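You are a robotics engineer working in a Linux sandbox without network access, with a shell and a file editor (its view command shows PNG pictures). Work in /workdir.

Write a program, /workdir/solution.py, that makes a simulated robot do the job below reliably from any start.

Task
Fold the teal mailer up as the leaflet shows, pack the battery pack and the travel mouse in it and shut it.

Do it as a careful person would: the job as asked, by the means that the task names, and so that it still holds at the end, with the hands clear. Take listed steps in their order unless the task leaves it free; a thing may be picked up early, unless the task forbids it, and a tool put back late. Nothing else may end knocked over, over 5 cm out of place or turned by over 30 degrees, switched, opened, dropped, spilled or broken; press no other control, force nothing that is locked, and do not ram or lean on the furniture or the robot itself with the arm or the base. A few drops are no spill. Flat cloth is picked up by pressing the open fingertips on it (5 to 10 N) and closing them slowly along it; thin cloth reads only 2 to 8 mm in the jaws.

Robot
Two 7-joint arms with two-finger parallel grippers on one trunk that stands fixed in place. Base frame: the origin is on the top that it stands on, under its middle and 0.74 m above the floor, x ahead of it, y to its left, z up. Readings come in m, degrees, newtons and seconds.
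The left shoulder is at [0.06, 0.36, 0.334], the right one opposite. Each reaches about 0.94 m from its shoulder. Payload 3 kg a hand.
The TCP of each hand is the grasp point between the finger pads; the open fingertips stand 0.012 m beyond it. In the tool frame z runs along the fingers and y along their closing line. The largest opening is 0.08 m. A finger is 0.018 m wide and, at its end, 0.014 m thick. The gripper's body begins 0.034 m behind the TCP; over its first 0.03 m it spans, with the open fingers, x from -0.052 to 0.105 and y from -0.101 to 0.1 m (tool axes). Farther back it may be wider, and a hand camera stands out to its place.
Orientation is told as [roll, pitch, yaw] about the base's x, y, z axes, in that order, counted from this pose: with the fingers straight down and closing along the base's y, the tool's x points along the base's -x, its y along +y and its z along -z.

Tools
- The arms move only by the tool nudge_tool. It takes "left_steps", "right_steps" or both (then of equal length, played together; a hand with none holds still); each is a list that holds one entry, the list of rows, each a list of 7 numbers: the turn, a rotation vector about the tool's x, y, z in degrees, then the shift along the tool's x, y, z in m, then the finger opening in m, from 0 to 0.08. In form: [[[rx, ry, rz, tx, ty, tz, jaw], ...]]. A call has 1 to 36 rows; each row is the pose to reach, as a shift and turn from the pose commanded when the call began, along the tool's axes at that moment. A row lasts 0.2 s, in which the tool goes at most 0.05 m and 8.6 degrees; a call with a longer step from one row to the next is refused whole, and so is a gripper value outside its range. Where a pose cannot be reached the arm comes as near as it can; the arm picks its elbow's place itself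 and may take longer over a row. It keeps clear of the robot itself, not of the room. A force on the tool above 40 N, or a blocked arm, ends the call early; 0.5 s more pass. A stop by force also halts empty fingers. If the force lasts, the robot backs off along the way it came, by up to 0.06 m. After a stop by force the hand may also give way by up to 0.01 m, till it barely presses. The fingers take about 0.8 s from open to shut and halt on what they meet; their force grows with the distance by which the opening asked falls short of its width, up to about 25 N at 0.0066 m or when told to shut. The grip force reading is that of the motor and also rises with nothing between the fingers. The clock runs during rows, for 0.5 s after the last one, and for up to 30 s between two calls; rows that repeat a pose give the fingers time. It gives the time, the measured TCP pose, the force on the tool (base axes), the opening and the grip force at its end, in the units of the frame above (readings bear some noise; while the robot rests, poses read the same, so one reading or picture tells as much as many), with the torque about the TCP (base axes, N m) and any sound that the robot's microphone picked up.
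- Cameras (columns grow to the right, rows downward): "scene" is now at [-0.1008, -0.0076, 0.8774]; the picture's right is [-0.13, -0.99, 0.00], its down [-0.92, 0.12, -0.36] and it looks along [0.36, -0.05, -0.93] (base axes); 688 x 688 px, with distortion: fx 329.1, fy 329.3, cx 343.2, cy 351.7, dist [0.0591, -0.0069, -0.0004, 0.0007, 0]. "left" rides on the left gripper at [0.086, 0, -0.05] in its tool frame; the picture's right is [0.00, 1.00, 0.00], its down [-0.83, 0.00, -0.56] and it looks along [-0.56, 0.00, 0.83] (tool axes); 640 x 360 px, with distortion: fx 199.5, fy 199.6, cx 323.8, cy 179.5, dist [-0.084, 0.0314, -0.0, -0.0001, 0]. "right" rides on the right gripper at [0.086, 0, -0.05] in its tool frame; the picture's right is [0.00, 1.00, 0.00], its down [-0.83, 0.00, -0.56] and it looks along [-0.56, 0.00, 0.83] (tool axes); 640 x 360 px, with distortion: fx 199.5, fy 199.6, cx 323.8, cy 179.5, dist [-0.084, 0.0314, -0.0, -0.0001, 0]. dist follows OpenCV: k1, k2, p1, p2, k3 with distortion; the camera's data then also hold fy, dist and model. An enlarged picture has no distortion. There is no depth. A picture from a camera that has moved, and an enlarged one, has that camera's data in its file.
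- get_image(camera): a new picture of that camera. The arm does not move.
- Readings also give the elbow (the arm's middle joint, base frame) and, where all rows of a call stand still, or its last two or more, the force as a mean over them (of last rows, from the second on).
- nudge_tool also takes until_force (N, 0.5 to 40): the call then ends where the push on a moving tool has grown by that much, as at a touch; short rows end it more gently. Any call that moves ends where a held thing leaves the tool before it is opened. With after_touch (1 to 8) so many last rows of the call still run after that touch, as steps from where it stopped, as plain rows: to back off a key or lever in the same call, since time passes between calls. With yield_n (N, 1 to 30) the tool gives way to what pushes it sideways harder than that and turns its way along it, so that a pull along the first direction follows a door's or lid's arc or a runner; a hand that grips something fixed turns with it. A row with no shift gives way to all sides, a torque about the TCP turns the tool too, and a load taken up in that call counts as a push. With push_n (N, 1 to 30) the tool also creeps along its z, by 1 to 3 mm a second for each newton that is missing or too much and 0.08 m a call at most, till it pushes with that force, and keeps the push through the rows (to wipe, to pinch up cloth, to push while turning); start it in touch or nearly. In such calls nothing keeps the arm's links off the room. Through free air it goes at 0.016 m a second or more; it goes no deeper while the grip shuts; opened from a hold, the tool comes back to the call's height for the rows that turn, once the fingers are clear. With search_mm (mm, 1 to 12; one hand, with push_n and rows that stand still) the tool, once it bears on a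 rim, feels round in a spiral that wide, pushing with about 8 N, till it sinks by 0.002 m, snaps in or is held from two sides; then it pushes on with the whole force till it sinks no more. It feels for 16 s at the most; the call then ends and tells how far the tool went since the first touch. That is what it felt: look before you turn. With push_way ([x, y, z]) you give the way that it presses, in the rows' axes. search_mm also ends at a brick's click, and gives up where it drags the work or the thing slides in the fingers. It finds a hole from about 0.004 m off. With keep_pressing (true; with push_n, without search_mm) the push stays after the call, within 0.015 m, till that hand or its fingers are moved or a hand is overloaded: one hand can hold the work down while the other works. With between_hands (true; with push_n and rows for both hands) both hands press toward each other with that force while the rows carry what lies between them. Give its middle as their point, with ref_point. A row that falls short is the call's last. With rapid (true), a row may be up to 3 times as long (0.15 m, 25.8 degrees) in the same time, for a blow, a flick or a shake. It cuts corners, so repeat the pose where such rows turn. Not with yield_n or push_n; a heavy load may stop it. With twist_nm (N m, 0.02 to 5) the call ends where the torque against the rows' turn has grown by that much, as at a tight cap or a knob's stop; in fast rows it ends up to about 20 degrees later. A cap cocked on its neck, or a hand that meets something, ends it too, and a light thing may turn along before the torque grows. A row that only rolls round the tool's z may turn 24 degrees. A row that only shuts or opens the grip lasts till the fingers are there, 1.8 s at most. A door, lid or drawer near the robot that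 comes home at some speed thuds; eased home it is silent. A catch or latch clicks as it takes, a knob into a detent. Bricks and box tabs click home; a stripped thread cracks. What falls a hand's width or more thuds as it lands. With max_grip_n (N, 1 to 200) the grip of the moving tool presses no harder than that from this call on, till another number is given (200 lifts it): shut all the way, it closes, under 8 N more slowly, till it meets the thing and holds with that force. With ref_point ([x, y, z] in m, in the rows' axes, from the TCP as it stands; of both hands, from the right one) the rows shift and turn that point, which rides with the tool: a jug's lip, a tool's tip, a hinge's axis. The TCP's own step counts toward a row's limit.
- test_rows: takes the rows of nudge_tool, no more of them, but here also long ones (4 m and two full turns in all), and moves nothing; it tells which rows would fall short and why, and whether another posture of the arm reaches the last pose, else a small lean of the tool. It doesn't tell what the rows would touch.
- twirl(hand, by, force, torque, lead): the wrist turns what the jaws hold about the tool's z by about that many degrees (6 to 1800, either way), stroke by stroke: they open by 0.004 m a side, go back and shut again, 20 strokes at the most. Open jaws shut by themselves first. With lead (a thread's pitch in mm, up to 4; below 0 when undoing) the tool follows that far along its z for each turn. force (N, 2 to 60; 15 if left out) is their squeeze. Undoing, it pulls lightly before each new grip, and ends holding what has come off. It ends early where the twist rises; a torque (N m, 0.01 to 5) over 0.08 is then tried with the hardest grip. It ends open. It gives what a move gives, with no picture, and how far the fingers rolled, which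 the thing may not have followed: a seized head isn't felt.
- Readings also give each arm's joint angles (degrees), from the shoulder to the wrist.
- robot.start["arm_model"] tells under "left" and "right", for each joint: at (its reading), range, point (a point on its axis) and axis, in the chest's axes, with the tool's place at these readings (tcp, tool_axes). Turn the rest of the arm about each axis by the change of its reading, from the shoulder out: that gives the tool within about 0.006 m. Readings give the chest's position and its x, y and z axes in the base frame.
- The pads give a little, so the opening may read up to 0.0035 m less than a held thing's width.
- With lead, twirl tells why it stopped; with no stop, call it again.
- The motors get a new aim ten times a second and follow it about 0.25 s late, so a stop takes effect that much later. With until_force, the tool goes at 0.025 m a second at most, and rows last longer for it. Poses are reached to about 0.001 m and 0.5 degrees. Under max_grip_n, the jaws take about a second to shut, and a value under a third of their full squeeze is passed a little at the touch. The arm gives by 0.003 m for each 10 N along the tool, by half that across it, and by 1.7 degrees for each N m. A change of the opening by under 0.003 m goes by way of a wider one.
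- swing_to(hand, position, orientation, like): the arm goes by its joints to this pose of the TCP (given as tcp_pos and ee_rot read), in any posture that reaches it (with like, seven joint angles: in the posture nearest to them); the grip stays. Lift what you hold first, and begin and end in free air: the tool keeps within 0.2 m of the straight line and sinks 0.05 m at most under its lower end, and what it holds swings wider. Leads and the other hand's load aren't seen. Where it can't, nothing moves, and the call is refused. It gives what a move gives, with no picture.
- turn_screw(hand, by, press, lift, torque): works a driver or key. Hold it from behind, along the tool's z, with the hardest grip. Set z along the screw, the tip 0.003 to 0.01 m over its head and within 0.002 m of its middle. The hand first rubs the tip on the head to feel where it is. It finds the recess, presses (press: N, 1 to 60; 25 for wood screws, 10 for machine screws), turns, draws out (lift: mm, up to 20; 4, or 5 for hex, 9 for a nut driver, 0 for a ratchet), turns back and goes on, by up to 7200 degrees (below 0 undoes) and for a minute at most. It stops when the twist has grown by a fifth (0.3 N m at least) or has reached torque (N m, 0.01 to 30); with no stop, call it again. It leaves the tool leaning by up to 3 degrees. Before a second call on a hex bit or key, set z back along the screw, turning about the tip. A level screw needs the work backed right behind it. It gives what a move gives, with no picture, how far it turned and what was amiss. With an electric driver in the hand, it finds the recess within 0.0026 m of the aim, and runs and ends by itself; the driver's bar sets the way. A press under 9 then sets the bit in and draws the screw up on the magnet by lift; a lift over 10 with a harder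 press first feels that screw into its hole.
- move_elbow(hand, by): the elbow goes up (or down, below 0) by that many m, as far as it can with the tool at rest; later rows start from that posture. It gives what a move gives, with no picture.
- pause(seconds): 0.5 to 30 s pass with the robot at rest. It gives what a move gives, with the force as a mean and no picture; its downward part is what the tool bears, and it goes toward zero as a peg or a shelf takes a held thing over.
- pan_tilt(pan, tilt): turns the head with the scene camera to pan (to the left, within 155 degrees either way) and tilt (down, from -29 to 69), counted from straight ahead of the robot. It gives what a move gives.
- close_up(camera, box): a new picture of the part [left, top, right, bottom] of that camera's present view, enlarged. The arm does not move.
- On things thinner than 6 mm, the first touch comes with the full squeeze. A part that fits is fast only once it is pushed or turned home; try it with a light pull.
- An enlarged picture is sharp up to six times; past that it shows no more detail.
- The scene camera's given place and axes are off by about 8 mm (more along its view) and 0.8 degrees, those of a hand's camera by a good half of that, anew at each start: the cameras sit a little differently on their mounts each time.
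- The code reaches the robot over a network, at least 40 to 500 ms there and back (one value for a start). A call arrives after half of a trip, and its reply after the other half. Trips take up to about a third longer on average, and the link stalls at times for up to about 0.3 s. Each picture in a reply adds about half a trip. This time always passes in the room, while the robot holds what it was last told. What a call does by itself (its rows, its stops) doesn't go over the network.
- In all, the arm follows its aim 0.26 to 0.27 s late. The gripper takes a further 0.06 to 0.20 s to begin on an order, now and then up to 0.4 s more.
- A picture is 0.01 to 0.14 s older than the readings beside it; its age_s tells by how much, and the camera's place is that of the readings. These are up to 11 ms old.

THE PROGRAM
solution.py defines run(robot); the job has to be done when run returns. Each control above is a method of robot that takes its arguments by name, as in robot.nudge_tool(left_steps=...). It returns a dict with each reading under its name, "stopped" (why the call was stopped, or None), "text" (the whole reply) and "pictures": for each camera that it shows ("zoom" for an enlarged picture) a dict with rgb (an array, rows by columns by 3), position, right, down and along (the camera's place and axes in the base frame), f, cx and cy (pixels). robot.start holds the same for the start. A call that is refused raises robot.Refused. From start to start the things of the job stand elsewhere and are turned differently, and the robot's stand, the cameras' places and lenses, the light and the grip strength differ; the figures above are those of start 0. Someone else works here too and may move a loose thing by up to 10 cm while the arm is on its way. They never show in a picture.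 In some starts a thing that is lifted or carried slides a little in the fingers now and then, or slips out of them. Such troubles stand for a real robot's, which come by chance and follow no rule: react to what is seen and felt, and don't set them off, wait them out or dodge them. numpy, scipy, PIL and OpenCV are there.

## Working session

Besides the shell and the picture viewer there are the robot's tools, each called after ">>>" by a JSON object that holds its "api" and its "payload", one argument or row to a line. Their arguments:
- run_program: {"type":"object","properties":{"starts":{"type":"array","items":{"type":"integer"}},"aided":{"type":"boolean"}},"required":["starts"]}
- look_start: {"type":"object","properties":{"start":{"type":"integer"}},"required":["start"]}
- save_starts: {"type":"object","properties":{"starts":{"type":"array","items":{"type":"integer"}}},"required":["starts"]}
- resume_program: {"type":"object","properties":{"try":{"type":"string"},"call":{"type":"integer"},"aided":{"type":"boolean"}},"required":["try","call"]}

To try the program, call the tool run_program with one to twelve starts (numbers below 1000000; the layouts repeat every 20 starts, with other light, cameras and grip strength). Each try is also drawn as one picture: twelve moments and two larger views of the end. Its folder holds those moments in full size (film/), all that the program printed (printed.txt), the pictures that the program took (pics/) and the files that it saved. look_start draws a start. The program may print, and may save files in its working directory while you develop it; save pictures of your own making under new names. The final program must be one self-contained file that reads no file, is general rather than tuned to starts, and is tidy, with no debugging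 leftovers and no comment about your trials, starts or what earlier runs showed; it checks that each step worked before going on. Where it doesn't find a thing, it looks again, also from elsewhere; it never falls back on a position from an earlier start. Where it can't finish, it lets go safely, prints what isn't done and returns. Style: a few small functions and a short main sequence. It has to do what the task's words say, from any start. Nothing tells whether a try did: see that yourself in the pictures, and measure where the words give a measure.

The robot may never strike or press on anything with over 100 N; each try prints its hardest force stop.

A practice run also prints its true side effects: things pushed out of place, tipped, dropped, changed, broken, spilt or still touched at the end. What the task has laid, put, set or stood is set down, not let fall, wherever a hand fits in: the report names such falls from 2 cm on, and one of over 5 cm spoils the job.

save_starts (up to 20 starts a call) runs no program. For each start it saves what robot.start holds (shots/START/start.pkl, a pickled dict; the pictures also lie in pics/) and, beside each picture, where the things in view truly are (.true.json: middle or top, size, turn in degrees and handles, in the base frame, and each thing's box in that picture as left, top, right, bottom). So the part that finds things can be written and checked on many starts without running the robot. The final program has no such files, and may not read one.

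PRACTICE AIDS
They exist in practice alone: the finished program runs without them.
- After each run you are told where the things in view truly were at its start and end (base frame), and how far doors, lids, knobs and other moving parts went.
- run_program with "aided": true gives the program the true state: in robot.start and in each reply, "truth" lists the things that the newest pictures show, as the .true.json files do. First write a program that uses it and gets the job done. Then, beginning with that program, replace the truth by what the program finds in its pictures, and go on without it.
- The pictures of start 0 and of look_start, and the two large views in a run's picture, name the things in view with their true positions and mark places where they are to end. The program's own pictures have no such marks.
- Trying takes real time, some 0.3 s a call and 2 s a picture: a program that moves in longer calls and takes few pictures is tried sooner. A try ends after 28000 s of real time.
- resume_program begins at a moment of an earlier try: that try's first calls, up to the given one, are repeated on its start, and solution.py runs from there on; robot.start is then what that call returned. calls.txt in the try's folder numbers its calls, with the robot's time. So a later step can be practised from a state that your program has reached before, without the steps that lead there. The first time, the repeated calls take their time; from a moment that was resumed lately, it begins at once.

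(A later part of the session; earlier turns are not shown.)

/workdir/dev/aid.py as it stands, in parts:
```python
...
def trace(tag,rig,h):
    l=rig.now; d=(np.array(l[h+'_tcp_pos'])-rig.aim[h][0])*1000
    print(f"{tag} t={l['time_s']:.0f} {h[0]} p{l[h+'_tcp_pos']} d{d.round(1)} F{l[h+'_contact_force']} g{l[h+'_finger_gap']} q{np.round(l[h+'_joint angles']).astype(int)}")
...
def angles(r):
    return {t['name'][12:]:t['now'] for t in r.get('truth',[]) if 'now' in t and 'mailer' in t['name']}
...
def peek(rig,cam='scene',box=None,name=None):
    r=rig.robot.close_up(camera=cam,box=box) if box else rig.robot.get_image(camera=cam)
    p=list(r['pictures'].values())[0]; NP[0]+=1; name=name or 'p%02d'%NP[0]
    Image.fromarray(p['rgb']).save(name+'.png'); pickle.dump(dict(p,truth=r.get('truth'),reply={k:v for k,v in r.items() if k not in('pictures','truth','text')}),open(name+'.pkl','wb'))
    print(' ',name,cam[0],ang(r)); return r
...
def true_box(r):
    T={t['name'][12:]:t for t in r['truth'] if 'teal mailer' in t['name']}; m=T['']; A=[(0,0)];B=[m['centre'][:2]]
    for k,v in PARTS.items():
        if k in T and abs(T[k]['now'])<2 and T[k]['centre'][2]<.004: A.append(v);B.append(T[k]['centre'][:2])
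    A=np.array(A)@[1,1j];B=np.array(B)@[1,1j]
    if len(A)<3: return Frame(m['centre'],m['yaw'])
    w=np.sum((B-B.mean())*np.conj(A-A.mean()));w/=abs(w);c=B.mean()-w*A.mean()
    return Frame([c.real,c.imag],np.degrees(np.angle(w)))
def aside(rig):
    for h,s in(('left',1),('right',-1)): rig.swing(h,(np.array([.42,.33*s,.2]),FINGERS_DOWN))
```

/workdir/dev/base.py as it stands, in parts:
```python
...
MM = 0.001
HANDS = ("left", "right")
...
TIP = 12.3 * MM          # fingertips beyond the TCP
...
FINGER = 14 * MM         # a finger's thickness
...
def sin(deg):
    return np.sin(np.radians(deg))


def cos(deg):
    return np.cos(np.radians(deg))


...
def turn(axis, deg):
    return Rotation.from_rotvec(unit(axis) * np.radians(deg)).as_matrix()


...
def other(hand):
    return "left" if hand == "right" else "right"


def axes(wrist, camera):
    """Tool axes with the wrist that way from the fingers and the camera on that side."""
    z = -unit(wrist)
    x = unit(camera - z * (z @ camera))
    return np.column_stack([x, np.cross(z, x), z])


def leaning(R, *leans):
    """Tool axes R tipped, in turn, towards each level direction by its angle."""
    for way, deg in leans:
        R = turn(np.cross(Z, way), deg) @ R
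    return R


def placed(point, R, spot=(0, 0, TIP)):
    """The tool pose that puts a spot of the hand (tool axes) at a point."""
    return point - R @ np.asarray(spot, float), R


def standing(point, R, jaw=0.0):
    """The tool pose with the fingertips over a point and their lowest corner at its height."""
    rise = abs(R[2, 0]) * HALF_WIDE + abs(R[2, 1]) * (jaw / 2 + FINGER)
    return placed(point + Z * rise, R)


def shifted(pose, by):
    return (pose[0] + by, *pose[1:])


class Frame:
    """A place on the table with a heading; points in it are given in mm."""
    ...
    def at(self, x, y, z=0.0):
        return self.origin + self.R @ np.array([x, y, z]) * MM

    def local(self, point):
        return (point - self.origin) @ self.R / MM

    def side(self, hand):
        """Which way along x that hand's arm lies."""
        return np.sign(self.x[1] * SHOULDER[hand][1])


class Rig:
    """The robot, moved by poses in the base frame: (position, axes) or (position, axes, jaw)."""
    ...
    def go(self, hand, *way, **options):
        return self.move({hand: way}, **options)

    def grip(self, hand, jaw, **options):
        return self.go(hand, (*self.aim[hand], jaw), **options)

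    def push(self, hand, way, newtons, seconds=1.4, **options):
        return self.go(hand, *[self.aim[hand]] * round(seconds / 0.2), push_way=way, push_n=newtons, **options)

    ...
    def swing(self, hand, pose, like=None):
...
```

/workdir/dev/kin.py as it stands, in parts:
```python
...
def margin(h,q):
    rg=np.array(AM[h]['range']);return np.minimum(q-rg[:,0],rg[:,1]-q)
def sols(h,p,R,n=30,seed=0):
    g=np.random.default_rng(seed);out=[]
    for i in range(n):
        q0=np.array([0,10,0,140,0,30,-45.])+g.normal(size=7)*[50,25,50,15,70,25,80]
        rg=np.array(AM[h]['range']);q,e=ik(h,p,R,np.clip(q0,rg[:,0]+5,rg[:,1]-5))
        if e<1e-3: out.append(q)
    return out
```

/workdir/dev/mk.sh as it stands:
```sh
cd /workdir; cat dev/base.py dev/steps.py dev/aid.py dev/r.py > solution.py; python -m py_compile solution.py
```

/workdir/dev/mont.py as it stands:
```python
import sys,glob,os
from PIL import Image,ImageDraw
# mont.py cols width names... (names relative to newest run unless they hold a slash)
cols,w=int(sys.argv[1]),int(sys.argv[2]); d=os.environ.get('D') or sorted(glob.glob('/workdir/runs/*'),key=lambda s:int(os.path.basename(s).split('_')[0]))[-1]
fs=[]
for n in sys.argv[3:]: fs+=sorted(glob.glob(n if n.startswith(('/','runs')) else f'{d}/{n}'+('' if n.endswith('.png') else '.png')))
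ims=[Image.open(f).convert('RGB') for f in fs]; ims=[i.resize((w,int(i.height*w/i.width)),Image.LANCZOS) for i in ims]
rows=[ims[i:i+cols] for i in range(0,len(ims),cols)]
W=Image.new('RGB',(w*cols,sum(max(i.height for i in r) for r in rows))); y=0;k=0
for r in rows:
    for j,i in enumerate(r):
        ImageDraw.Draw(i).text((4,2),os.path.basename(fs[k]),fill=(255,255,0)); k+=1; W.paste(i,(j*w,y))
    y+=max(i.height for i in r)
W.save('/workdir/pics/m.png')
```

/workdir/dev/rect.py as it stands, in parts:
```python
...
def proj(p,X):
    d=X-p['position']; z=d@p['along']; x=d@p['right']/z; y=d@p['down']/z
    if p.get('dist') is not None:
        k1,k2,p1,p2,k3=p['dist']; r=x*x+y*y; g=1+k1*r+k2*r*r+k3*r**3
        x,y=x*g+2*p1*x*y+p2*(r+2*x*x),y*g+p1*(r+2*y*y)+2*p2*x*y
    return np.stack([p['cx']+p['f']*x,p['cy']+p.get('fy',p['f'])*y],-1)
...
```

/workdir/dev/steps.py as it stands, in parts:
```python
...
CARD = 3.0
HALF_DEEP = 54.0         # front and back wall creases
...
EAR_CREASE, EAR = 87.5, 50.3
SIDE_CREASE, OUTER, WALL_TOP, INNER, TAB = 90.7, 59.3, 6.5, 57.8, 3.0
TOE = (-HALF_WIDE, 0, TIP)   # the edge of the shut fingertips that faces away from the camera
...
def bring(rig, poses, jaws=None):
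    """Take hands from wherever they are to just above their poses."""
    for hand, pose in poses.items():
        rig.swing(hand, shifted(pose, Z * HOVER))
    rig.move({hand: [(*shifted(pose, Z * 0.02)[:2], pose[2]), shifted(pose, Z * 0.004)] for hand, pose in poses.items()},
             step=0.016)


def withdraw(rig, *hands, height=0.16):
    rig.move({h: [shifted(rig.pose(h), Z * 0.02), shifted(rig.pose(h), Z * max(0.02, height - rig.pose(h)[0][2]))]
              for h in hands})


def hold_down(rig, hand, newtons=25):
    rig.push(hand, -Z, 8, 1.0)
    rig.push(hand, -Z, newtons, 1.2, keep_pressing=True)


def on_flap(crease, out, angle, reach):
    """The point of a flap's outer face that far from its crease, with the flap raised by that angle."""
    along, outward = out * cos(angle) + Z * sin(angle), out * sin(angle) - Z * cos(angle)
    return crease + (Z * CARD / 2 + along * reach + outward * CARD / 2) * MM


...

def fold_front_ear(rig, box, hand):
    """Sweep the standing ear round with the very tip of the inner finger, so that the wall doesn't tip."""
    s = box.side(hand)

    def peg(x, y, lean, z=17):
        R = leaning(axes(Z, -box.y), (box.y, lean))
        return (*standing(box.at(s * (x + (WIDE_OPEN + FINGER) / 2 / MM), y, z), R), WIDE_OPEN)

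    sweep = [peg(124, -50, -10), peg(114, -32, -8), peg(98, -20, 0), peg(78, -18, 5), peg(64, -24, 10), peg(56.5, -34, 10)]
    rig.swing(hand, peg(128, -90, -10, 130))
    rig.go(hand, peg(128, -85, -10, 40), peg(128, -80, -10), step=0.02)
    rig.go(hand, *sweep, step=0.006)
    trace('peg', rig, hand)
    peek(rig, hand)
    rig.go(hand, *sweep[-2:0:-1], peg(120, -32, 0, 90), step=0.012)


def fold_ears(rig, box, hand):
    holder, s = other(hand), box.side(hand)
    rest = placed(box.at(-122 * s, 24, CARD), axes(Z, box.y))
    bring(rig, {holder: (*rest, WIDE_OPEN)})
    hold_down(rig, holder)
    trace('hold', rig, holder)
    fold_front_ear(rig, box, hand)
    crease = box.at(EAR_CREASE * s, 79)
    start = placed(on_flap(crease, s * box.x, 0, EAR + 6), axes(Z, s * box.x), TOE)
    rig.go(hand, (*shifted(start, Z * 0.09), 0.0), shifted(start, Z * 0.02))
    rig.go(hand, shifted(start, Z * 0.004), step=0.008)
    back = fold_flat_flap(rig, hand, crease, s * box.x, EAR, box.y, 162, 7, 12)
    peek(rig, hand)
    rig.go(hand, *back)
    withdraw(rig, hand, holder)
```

>>> {"api": "resume_program", "payload": {
  "try": "024_start0",
  "call": 24,
  "aided": true
}}

```text
start 0: the program ran to its end; ended at 214 s after 43 calls; force stops 2, the hardest at 45 N; side effects: none; picture: runs/026_start0/film.png
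truly, at the start (base frame, m): teal mailer middle [0.306, -0.037, 0.002], turned 110.0 degrees; battery pack middle [0.272, 0.32, 0.008], turned -108.0 degrees; teal mailer inside top [0.302, -0.038, 0.003], turned 110.0 degrees; travel mouse middle [0.305, -0.38, 0.013], turned 96.0 degrees; teal mailer right front ear middle [0.346, 0.095, 0.002], turned to -0.0 degrees (shut 90.0, open 0.0); teal mailer front wall middle [0.384, -0.009, 0.002], turned to 0.0 degrees (shut 90.0, open 0.0); teal mailer left inner wall middle [0.369, -0.212, 0.002], turned to 0.0 degrees (shut 90.0, open 0.0); teal mailer right wall top middle [0.254, 0.107, 0.002], turned to 0.0 degrees (shut 90.0, open 0.0); teal mailer right inner wall middle [0.243, 0.138, 0.002], turned to 0.0 degrees (shut 90.0, open 0.0); teal mailer right outer wall middle [0.265, 0.076, 0.002], turned to -0.0 degrees (shut 90.0, open 0.0); teal mailer left wall top middle [0.358, -0.181, 0.002], turned to 0.0 degrees (shut 90.0, open 0.0); teal mailer left front ear middle [0.421, -0.114, 0.002], turned to -0.0 degrees (shut 90.0, open 0.0); teal mailer left outer wall middle [0.347, -0.15, 0.002], turned to -0.0 degrees (shut 90.0, open 0.0)
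truly, at the end (base frame, m): teal mailer middle [0.413, 0.003, 0.002], turned -90.0 degrees; battery pack middle [0.272, 0.32, 0.008], turned -108.0 degrees; teal mailer inside top [0.417, 0.003, 0.003], turned -90.0 degrees; travel mouse middle [0.305, -0.38, 0.013], turned 96.0 degrees; teal mailer left inner wall middle [0.413, 0.189, 0.002], turned to 0.1 degrees (shut 90.0, open 0.0); teal mailer right inner wall middle [0.413, -0.182, 0.002], turned to 0.0 degrees (shut 90.0, open 0.0); teal mailer left wall top middle [0.413, 0.157, 0.002], turned to 0.2 degrees (shut 90.0, open 0.0); teal mailer right wall top middle [0.413, -0.15, 0.002], turned to -0.0 degrees (shut 90.0, open 0.0); teal mailer left front ear middle [0.363, 0.113, 0.03], turned to 16.9 degrees (shut 90.0, open 0.0); teal mailer left outer wall middle [0.413, 0.124, 0.002], turned to -0.2 degrees (shut 90.0, open 0.0); teal mailer right front ear middle [0.37, -0.103, 0.031], turned to 35.9 degrees (shut 90.0, open 0.0); teal mailer right outer wall middle [0.413, -0.117, 0.002], turned to -0.0 degrees (shut 90.0, open 0.0); teal mailer left back ear middle [0.495, 0.114, 0.002], turned to 1.2 degrees (shut 90.0, open 0.0); teal mailer right back ear middle [0.495, -0.108, 0.002], turned to 1.1 degrees (shut 90.0, open 0.0); teal mailer left lid wing middle [0.579, 0.104, 0.0], turned to 0.2 degrees (shut 90.0, open 0.0); teal mailer right lid wing middle [0.579, -0.098, 0.0], turned to 1.2 degrees (shut 90.0, open 0.0)
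truly, parts that move: teal mailer right front ear turns from 90 (shut) to 0 (open) degrees: -0 at the start, -5.5 to 48.9 on the way, 35.9 at the end; teal mailer front wall turns from 90 (shut) to 0 (open) degrees: 0 at the start, 0 to 91.9 on the way, 84.9 at the end; teal mailer left inner wall turns from 90 (shut) to 0 (open) degrees: 0 at the start, 0 to 1 on the way, 0.1 at the end; teal mailer right wall top turns from 90 (shut) to 0 (open) degrees: 0 at the start, -0.5 to 0.8 on the way, -0 at the end; teal mailer right inner wall turns from 90 (shut) to 0 (open) degrees: 0 at the start, 0 to 1 on the way, 0 at the end; teal mailer right outer wall turns from 90 (shut) to 0 (open) degrees: -0 at the start, -0.9 to 0.2 on the way, -0 at the end; teal mailer left wall top turns from 90 (shut) to 0 (open) degrees: 0 at the start, -0.3 to 0.5 on the way, 0.2 at the end; teal mailer left front ear turns from 90 (shut) to 0 (open) degrees: -0 at the start, -5.5 to 17.8 on the way, 16.9 at the end
  p01 s LFE=-6 RFE=-6  @[0.328, 0.001, 0.002] -90.0 tilt0
hold t=101 r p[0.3525, -0.121, 0.0151] d[0. 0. 0.] F[-6.4, -4.6, 25.9] g0.0804 q[  38   20    0  157   -2    3 -140]
STOP 113.7 stopped in row 15 (left hand): the force on the tool passed its limit at 45 N (the readings are from after the stop); the commanded pose is now the me
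peg t=114 l p[0.3035, 0.1551, 0.0375] d[0. 0. 0.] F[0.9, -0.3, 1.1] g0.0726 q[ 72  14 -17 162  65   4  -9]
  p02 l FW=92 LFE=18 RFE=-6  @[0.35, -0.015, 0.002] -95.0 tilt0
push t=130 l p[0.4053, 0.1518, 0.0151] d[0. 0. 0.] F[-2.1, 6.8, 13.0] g0.0 q[  94   38  -49  145   75   29 -110]
lifted t=134 l p[0.4085, 0.1147, 0.042] d[0. 0. 0.] F[0.4, -0.1, 0.2] g0.0 q[  84   32  -49  139   65   48 -111]
folded t=139 l p[0.407, 0.0662, 0.0244] d[-1.  -0.7 -0.7] F[0.5, -0.2, -0.4] g0.0 q[  87   35  -44  137   75   39 -110]
  p03 l FW=85 LFE=17 RFE=-5  @[0.37, -0.048, 0.002] -96.0 tilt0
  p04 s LFE=17 RFE=-5  @[0.37, -0.048, 0.002] -96.0 tilt0
hold t=164 l p[0.4062, 0.0712, 0.0151] d[0. 0. 0.] F[-7.2, 6.8, 24.6] g0.0797 q[  34   26    4  144  -10   11 -139]
STOP 176.6 stopped in row 19 (right hand): the force on the tool passed its limit at 42 N (the readings are from after the stop); the commanded pose is now the m
peg t=177 r p[0.3374, -0.1866, 0.0353] d[0. 0. 0.] F[0.8, -0.5, 0.7] g0.0726 q[ 61  14 -18 161  56  10  -5]
  p05 r FW=91 LFE=17 RFE=47  @[0.396, -0.028, 0.002] -89.0 tilt0
push t=192 r p[0.4333, -0.2078, 0.0151] d[0. 0. 0.] F[-2.2, -7.1, 15.9] g0.0001 q[ 59  26 -26 148  52  13 -99]
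lifted t=196 r p[0.4399, -0.1732, 0.041] d[0. 0. 0.] F[-0.2, 1.4, -0.1] g0.0001 q[  49   23  -24  140   49   38 -104]
folded t=200 r p[0.4436, -0.1235, 0.025] d[ 0.2  0.  -0.1] F[0.0, -0.4, -0.2] g0.0001 q[  53   26  -19  139   59   26 -105]
  p06 r FW=85 LFE=17 RFE=36  @[0.413, 0.003, 0.002] -90.0 tilt0
  p07 s LFE=17 RFE=36  @[0.413, 0.003, 0.002] -90.0 tilt0
```

```bash
cd /workdir; python dev/mont.py 2 640 p02 p05
```

```text
(no output)
```

View /workdir/pics/m.png

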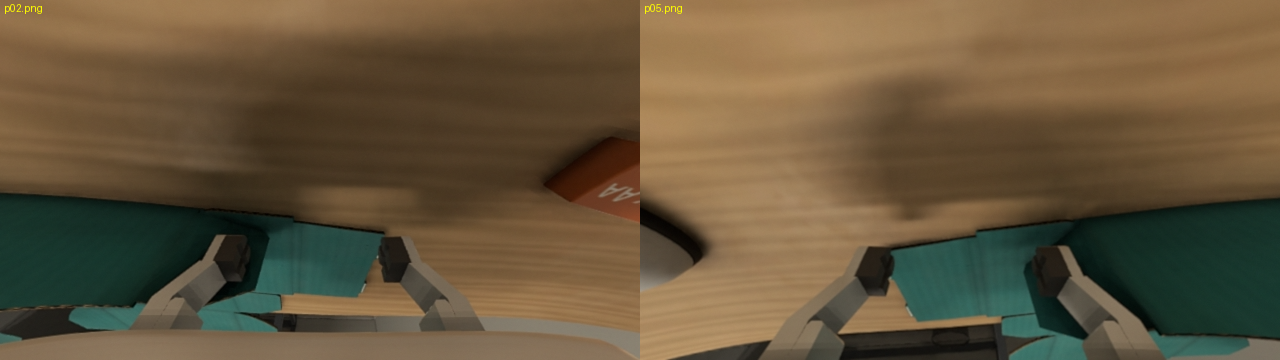

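```bash
cd /workdir; cat > dev/fing.py <<'E'
import pickle,numpy as np,cv2,sys
sys.path.insert(0,'dev'); from rect import proj
from scipy.spatial.transform import Rotation as Rot
from PIL import Image,ImageDraw
p=pickle.load(open('runs/026_start0/p05.pkl','rb')); r=p['reply']
t=np.array(r['right_tcp_pos']);R=Rot.from_euler('xyz',r['right_ee_rot'],degrees=True).as_matrix()@np.diag([-1.,1,-1]); g=r['right_finger_gap']
s=.0002; ys=np.arange(-.1,.1,s); zs=np.arange(-.045,.02,s); Y,Zz=np.meshgrid(ys,zs)
P=np.stack([0*Y+.009,Y,Zz],-1)@R.T+t; uv=proj(p,P).astype(np.float32)
I=Image.fromarray(cv2.remap(p['rgb'],uv[...,0],uv[...,1],cv2.INTER_CUBIC)); D=ImageDraw.Draw(I)
for k in range(0,50,10):
    for sg in(1,-1): x=(sg*(g/2+k/1000)+.1)/s; D.line([(x,0),(x,I.height)],fill='red'); D.text((x+2,2),str(k),fill='yellow')
for k in range(0,60,10): y=(.0123-k/1000+.045)/s; D.line([(0,y),(I.width,y)],fill='blue'); D.text((2,y),str(k),fill='yellow')
I.save('pics/m.png')
E
python dev/fing.py
```

```text
Traceback (most recent call last):
  File "/workdir/dev/fing.py", line 6, in <module>
    t=np.array(r['right_tcp_pos']);R=Rot.from_euler('xyz',r['right_ee_rot'],degrees=True).as_matrix()@np.diag([-1.,1,-1]); g=r['right_finger_gap']
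               ~^^^^^^^^^^^^^^^^^
KeyError: 'right_tcp_pos'
```

View /workdir/pics/m.png

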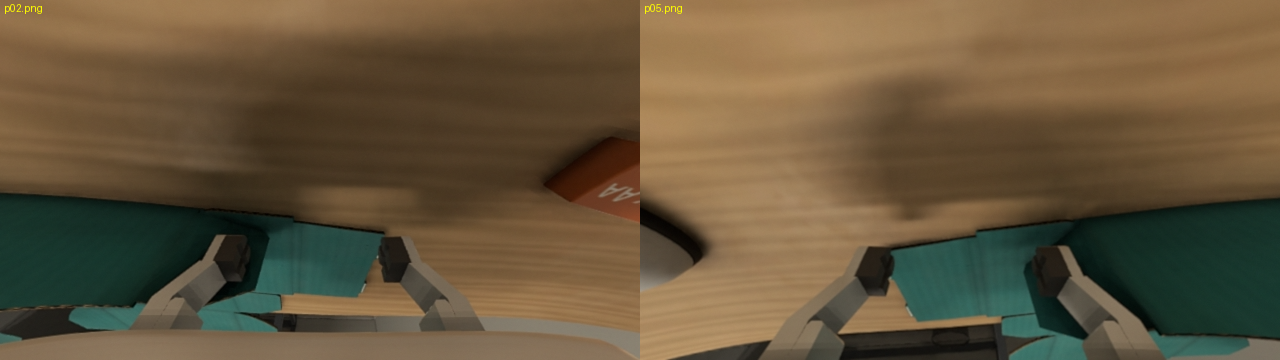

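```bash
cd /workdir; sed -i "s#^p=pickle.load.*#r=pickle.load(open('shots/3/start.pkl','rb')); p=r['pictures']['right']#" dev/fing.py; python dev/fing.py; sed -i "s/reply={k:v for k,v in r.items() if k not in('pictures','truth','text')}/reply={k:v for k,v in rig.now.items() if k not in('pictures','truth','text')}/" dev/aid.py
```

```text
(no output)
```

View /workdir/pics/m.png

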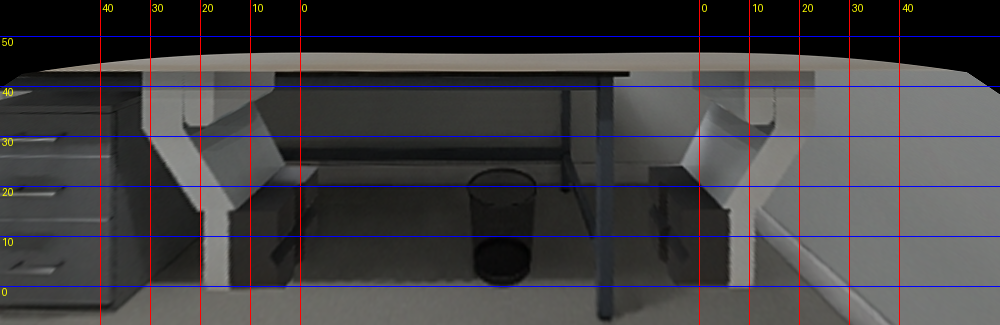

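```bash
cd /workdir
python - <<'E'
s=open('dev/steps.py').read()
a=s.index('def fold_front_ear'); b=s.index('def fold_ears')
s=s[:a]+'''def fold_front_ear(rig, box, hand):
    """Sweep the standing ear round with the fingertips low down, so that the wall doesn't tip."""
    s = box.side(hand)

    def toe(at, z=15):
        along, outward = s * box.x * cos(at) + box.y * sin(at), s * box.x * sin(at) - box.y * cos(at)
        R = leaning(axes(Z, outward), (outward, 12))
        point = box.at(s * EAR_CREASE, -HALF_DEEP - 1.5, z + 2) + (along * 34 + outward * CARD / 2) * MM
        return (*placed(point, R, TOE), 0.0)

    rig.swing(hand, toe(-25, 120))
    rig.go(hand, toe(-25, 35), toe(-22), step=0.02)
    rig.go(hand, *[toe(at) for at in np.linspace(-15, 165, 31)])
    trace('peg', rig, hand)
    peek(rig, hand)
    rig.go(hand, *[toe(at) for at in np.linspace(155, 75, 11)], toe(75, 90))


'''+s[b:]
s=s.replace("box.at(-122 * s, 24, CARD)","box.at(-142 * s, 24, CARD)")
open('dev/steps.py','w').write(s)
E
cat > dev/r.py <<'E'
def run(robot):
    rig=Rig(robot); box=true_box(peek(rig))
    for h in HANDS:
        fold_ears(rig,box,h)
        aside(rig); r=peek(rig); box=true_box(r)
        if angles(r).get(h+' front ear',90)<70: return
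E
sh dev/mk.sh
```

```text
(no output)
```

>>> {"api": "resume_program", "payload": {
  "try": "024_start0",
  "call": 24,
  "aided": true
}}

```text
start 0: the program ran to its end; ended at 212 s after 43 calls; force stops 1, the hardest at 62 N; side effects: none; picture: runs/027_start0/film.png
truly, at the start (base frame, m): teal mailer middle [0.306, -0.037, 0.002], turned 110.0 degrees; battery pack middle [0.272, 0.32, 0.008], turned -108.0 degrees; teal mailer inside top [0.302, -0.038, 0.003], turned 110.0 degrees; travel mouse middle [0.305, -0.38, 0.013], turned 96.0 degrees; teal mailer right front ear middle [0.346, 0.095, 0.002], turned to -0.0 degrees (shut 90.0, open 0.0); teal mailer front wall middle [0.384, -0.009, 0.002], turned to 0.0 degrees (shut 90.0, open 0.0); teal mailer left inner wall middle [0.369, -0.212, 0.002], turned to 0.0 degrees (shut 90.0, open 0.0); teal mailer right wall top middle [0.254, 0.107, 0.002], turned to 0.0 degrees (shut 90.0, open 0.0); teal mailer right inner wall middle [0.243, 0.138, 0.002], turned to 0.0 degrees (shut 90.0, open 0.0); teal mailer right outer wall middle [0.265, 0.076, 0.002], turned to -0.0 degrees (shut 90.0, open 0.0); teal mailer left wall top middle [0.358, -0.181, 0.002], turned to 0.0 degrees (shut 90.0, open 0.0); teal mailer left front ear middle [0.421, -0.114, 0.002], turned to -0.0 degrees (shut 90.0, open 0.0); teal mailer left outer wall middle [0.347, -0.15, 0.002], turned to -0.0 degrees (shut 90.0, open 0.0)
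truly, at the end (base frame, m): teal mailer middle [0.37, 0.069, 0.002], turned -76.0 degrees; battery pack middle [0.272, 0.32, 0.008], turned -108.0 degrees; teal mailer inside top [0.374, 0.07, 0.003], turned -76.0 degrees; travel mouse middle [0.305, -0.38, 0.013], turned 96.0 degrees; teal mailer left back ear middle [0.428, 0.174, 0.025], turned to 88.1 degrees (shut 90.0, open 0.0); teal mailer left inner wall middle [0.325, 0.249, 0.002], turned to 0.1 degrees (shut 90.0, open 0.0); teal mailer left wall top middle [0.333, 0.217, 0.002], turned to 0.0 degrees (shut 90.0, open 0.0); teal mailer left lid wing middle [0.506, 0.207, 0.001], turned to 0.4 degrees (shut 90.0, open 0.0); teal mailer left outer wall middle [0.341, 0.185, 0.002], turned to -0.0 degrees (shut 90.0, open 0.0); teal mailer left front ear middle [0.315, 0.146, 0.033], turned to 87.5 degrees (shut 90.0, open 0.0); teal mailer right inner wall middle [0.416, -0.111, 0.002], turned to 0.0 degrees (shut 90.0, open 0.0); teal mailer back wall middle [0.451, 0.089, 0.002], turned to 0.1 degrees (shut 90.0, open 0.0); teal mailer lid middle [0.531, 0.109, 0.001], turned to -0.3 degrees (shut 90.0, open 0.0); teal mailer right wall top middle [0.408, -0.08, 0.002], turned to -0.0 degrees (shut 90.0, open 0.0); teal mailer right front ear middle [0.341, -0.053, 0.029], turned to 1.4 degrees (shut 90.0, open 0.0); teal mailer tuck flap middle [0.607, 0.128, 0.001], turned to 0.6 degrees (shut 90.0, open 0.0)
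truly, parts that move: teal mailer right front ear turns from 90 (shut) to 0 (open) degrees: -0 at the start, -6.6 to 1.5 on the way, 1.4 at the end; teal mailer front wall turns from 90 (shut) to 0 (open) degrees: 0 at the start, 0 to 84.9 on the way, 80.8 at the end; teal mailer left inner wall turns from 90 (shut) to 0 (open) degrees: 0 at the start, 0 to 0.1 on the way, 0.1 at the end; teal mailer right wall top turns from 90 (shut) to 0 (open) degrees: 0 at the start, -0.3 to 0 on the way, -0 at the end; teal mailer right inner wall turns from 90 (shut) to 0 (open) degrees: 0 at the start, 0 to 0.3 on the way, 0 at the end; teal mailer right outer wall turns from 90 (shut) to 0 (open) degrees: -0 at the start, -0 to 0.6 on the way, 0 at the end; teal mailer left wall top turns from 90 (shut) to 0 (open) degrees: 0 at the start, -0.1 to 0.1 on the way, 0 at the end; teal mailer left front ear turns from 90 (shut) to 0 (open) degrees: -0 at the start, -5.5 to 163.6 on the way, 87.5 at the end
  p01 s LFE=-6 RFE=-6  @[0.328, 0.001, 0.002] -90.0 tilt0
hold t=101 r p[0.3532, -0.1408, 0.0151] d[0. 0. 0.] F[-6.3, -3.2, 23.9] g0.0804 q[  36   20    0  159   -3    2 -142]
peg t=116 l p[0.2924, 0.0581, 0.0268] d[-0.7 -0.4 -0.4] F[0.0, 1.6, -1.2] g0.0002 q[ -50  -55  112  146   87   62 -173]
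  p02 l FW=75 LFE=163 RFE=-5  @[0.328, 0.001, 0.002] -90.0 tilt0
push t=128 l p[0.4053, 0.1475, 0.0123] d[0. 0. 0.] F[-1.3, 4.6, 3.9] g0.0002 q[ -72  -54  119  144   87   45 -114]
lifted t=133 l p[0.4092, 0.1421, 0.0385] d[0. 0. 0.] F[-0.7, 3.0, 0.6] g0.0002 q[ -84  -46  116  140   77   63 -119]
folded t=137 l p[0.4069, 0.0614, 0.0249] d[-1.1 -1.2 -0.2] F[-0.1, 0.4, 1.0] g0.0002 q[ -77  -49  120  136   86   54 -112]
  p03 l LBE=165 LFE=88 RFE=-5  @[0.329, 0.001, 0.002] -90.0 tilt0
  p04 s LBE=88 LFE=88 RFE=-5  @[0.329, 0.001, 0.002] -90.0 tilt0
hold t=162 l p[0.3526, 0.1429, 0.0152] d[0. 0. 0.] F[-5.8, 4.1, 24.9] g0.0798 q[  37   20    0  159    1    1 -144]
STOP 168.7 stopped in row 6 (right hand): the force on the tool passed its limit at 62 N (the readings are from after the stop); the commanded pose is now the me
peg t=176 r p[0.2968, -0.0586, 0.0288] d[ 2.3 -1.3  1.6] F[0.5, -1.5, 2.8] g0.0 q[ -51  -55  112  146   86   62 -173]
  p05 r FW=79 LBE=88 LFE=89  @[0.367, 0.064, 0.002] -78.0 tilt0
push t=189 r p[0.4096, -0.1442, 0.0153] d[0. 0. 0.] F[-0.8, -2.8, 7.0] g0.0 q[ -72  -55  118  143   86   46 -113]
lifted t=193 r p[0.4118, -0.0992, 0.0437] d[0. 0. 0.] F[-0.5, -0.2, -0.1] g0.0 q[ -81  -47  116  136   76   64 -114]
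folded t=198 r p[0.4098, -0.0591, 0.0247] d[ 0.3  0.2 -0.4] F[-0.7, -0.2, 0.4] g0.0 q[ -77  -50  120  135   86   55 -112]
  p06 r FW=81 LBE=88 LFE=88  @[0.37, 0.069, 0.002] -76.0 tilt0
  p07 s LBE=88 LFE=88  @[0.37, 0.069, 0.002] -76.0 tilt0
```

```bash
cd /workdir
python - <<'E'
s=open('dev/steps.py').read()
s=s.replace('''    rig.swing(hand, toe(-25, 120))
    rig.go(hand, toe(-25, 35), toe(-22), step=0.02)
    rig.go(hand, *[toe(at) for at in np.linspace(-15, 165, 31)])''','''    before = -box.y * 0.018
    rig.swing(hand, shifted(toe(0, 120), before))
    rig.go(hand, shifted(toe(0, 40), before), step=0.016)
    rig.go(hand, shifted(toe(0), before), *[toe(at) for at in np.linspace(0, 165, 29)], step=0.008)''')
s+='''
def tuck_grip(box, hand, angle, back=0.0):
    """The hand on the tuck's corner, from the side, with the back wall and lid raised by that angle."""
    s = box.side(hand)
    wrist = s * box.x * cos(25) + box.y * sin(25)
    crease, up = box.at(0, HALF_DEEP, CARD / 2), turn(box.x, angle)
    return crease + up @ (box.at(58 * s, 247, CARD / 2) + wrist * back - crease), up @ axes(wrist, box.y)


def raise_back_wall(rig, box, hand):
    holder = other(hand)
    s = box.side(holder)
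    rest = standing(box.at(125 * s, -5, CARD), leaning(axes(Z, -box.y), (s * box.x, 15)))
    rig.swing(hand, shifted(tuck_grip(box, hand, 0, 0.06), Z * 0.2), like=TUCK_LIKE)
    rig.go(hand, (*tuck_grip(box, hand, 0, 0.06), 0.05))
    rig.go(hand, tuck_grip(box, hand, 0), step=0.008)
    rig.grip(hand, 0.0)
    trace('tuck', rig, hand)
    bring(rig, {holder: (*rest, 0.0)})
    hold_down(rig, holder, 20)
    rig.go(hand, *[tuck_grip(box, hand, at) for at in np.linspace(3, 90, 30)])
    trace('raised', rig, hand)
    rig.push(hand, -Z, 8, keep_pressing=True)
    trace('pressed', rig, hand)
    withdraw(rig, holder, height=0.06)


def roll_side_wall(rig, box, hand):
    s = box.side(hand)
    out, upright, y = s * box.x, axes(Z, -box.y), -4
    crease, length = box.at(s * SIDE_CREASE, y), OUTER + WALL_TOP + INNER
    inward = -np.sign(upright[:, 1] @ out)

    def inner_finger(point, R, jaw, across=FINGER):
        return (*placed(point, R, (0, inward * (jaw / 2 + across), TIP)), jaw)

    def rising(at):
        R = leaning(upright, (-box.y, np.interp(at, [2, 5, 30, 60], [0, 14, 14, 0])), (out, np.interp(at, [4, 12], [0, 15])))
        point = on_flap(crease, out, at, length - np.interp(at, [30, 50, 90], [0, 2, 10]))
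        return inner_finger(point, R, 0.0)

    def rolling(at):
        top = box.at(s * np.interp(at, [0, 90], [SIDE_CREASE, SIDE_CREASE - WALL_TOP]), y, OUTER)
        point = on_flap(top, out, 90 + at, np.interp(at, [0, 90, 130], [54, 50, 42]))
        if at <= 90:
            R = leaning(upright, (out, np.interp(at, [20, 70], [15, 0])))
            return inner_finger(point, R, np.interp(at, [40, 90], [0, 0.06]), np.interp(at, [70, 90], [FINGER, 5 * MM]))
        outer_pad = np.interp(at, [90, 105, 120, 135], [104, 98, 94, 92])
        return inner_finger(point, upright, (outer_pad - s * box.local(point)[0]) * MM, 0)

    start = shifted(rising(0), out * 0.007)
    rig.go(hand, shifted(start, Z * 0.04), shifted(start, Z * 0.02))
    rig.go(hand, shifted(start, Z * 0.004), step=0.008)
    rig.go(hand, shifted(start, Z * 0.3 * MM), shifted(start, -out * 0.004), step=0.0012)
    rig.push(hand, -out, 4)
    trace('push', rig, hand)
    slip = rig.aim[hand][0] - rising(0)[0]
    rig.go(hand, *[shifted(rising(at), slip) for at in (1, 2, 3, 4, 5, 6, 8, 10, 12, 15, 18, 21, 24, 27, 30)], push_way=-out, push_n=4)
    trace('lifted', rig, hand); peek(rig, hand)
    rig.go(hand, *[rising(at) for at in np.linspace(35, 90, 12)])
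    trace('up', rig, hand); peek(rig, hand)
    rig.go(hand, *[rolling(at) for at in np.linspace(5, 90, 18)])
    trace('over', rig, hand); peek(rig, hand)
    rig.go(hand, *[rolling(at) for at in np.linspace(95, 150, 12)])
    trace('150', rig, hand); peek(rig, hand)
    rig.go(hand, *[rolling(at) for at in np.linspace(155, 180, 6)])
    trace('180', rig, hand); peek(rig, hand)
    rig.grip(hand, 0.0)
    trace('squeeze', rig, hand); peek(rig, hand)
    rig.grip(hand, 0.03)
    trace('open', rig, hand); peek(rig, hand)

TUCK_LIKE = None
'''
open('dev/steps.py','w').write(s)
E
cat > dev/t1.py <<'E'
import sys; sys.path.insert(0,'dev'); from kin import *
exec(open('dev/base.py').read()+open('dev/steps.py').read())
np.set_printoptions(precision=2,suppress=True,linewidth=200)
box=Frame([.33,0],-90);h='left'
S=sols(h,*shifted(tuck_grip(box,h,0,.06),Z*.2),n=25)
for q in S[:14]:
    q0=q.copy();m=99;ok=True;zs=9
    for pose in [shifted(tuck_grip(box,h,0,.06),Z*z) for z in(.1,0)]+[tuck_grip(box,h,a) for a in range(0,91,10)]:
        q,e=ik(h,*pose,q); m=min(m,margin(h,q).min()); ok&=e<1e-3
    print(q0.round(),q.round(),ok,round(m),fk(h,q)[2][3],fk(h,q)[2][5])
E
python dev/t1.py
```

```text
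[ -52.   83.   73.  104.   12.   66. -200.] [ -75.   94.   67.  154.  -90.   20. -205.] False 2 [0.22 0.64 0.28] [0.35 0.28 0.21]
[ 130.  -76. -111.  103.   19.   68. -205.] [ 105.  -94. -113.  154.  -90.   21. -205.] False 1 [0.22 0.64 0.28] [0.35 0.28 0.21]
[ -48.   73.   66.  103.   23.   69. -208.] [ -73.   90.   67.  154.  -88.   17. -205.] False 1 [0.22 0.64 0.3 ] [0.35 0.28 0.21]
[  59.   92.  -80.  103.  160.  157. -206.] [ 163.   92.  -84.  169.  149.   67. -206.] False 1 [-0.22  0.19  0.32] [0.17 0.15 0.31]
[ -48.   73.   67.  103.   23.   69. -208.] [ -73.   90.   67.  154.  -88.   17. -205.] False 1 [0.22 0.64 0.3 ] [0.35 0.28 0.21]
[  60.   93.  -80.  103.  163.  157. -204.] [ 104.   93. -111.  150.  163.  155. -204.] False 1 [0.06 0.03 0.35] [0.37 0.25 0.45]
[ -49.   75.   68.  103.   21.   69. -207.] [ -74.   91.   67.  154.  -88.   18. -205.] False 1 [0.22 0.64 0.3 ] [0.35 0.28 0.21]
[ -51.   78.   70.  103.   17.   67. -204.] [ -72.   88.   67.  154.  -87.   15. -205.] False 4 [0.23 0.64 0.31] [0.35 0.28 0.21]
[ -49.   74.   67.  103.   22.   69. -207.] [ -74.   92.   67.  154.  -89.   19. -205.] False 2 [0.22 0.64 0.29] [0.35 0.28 0.21]
```

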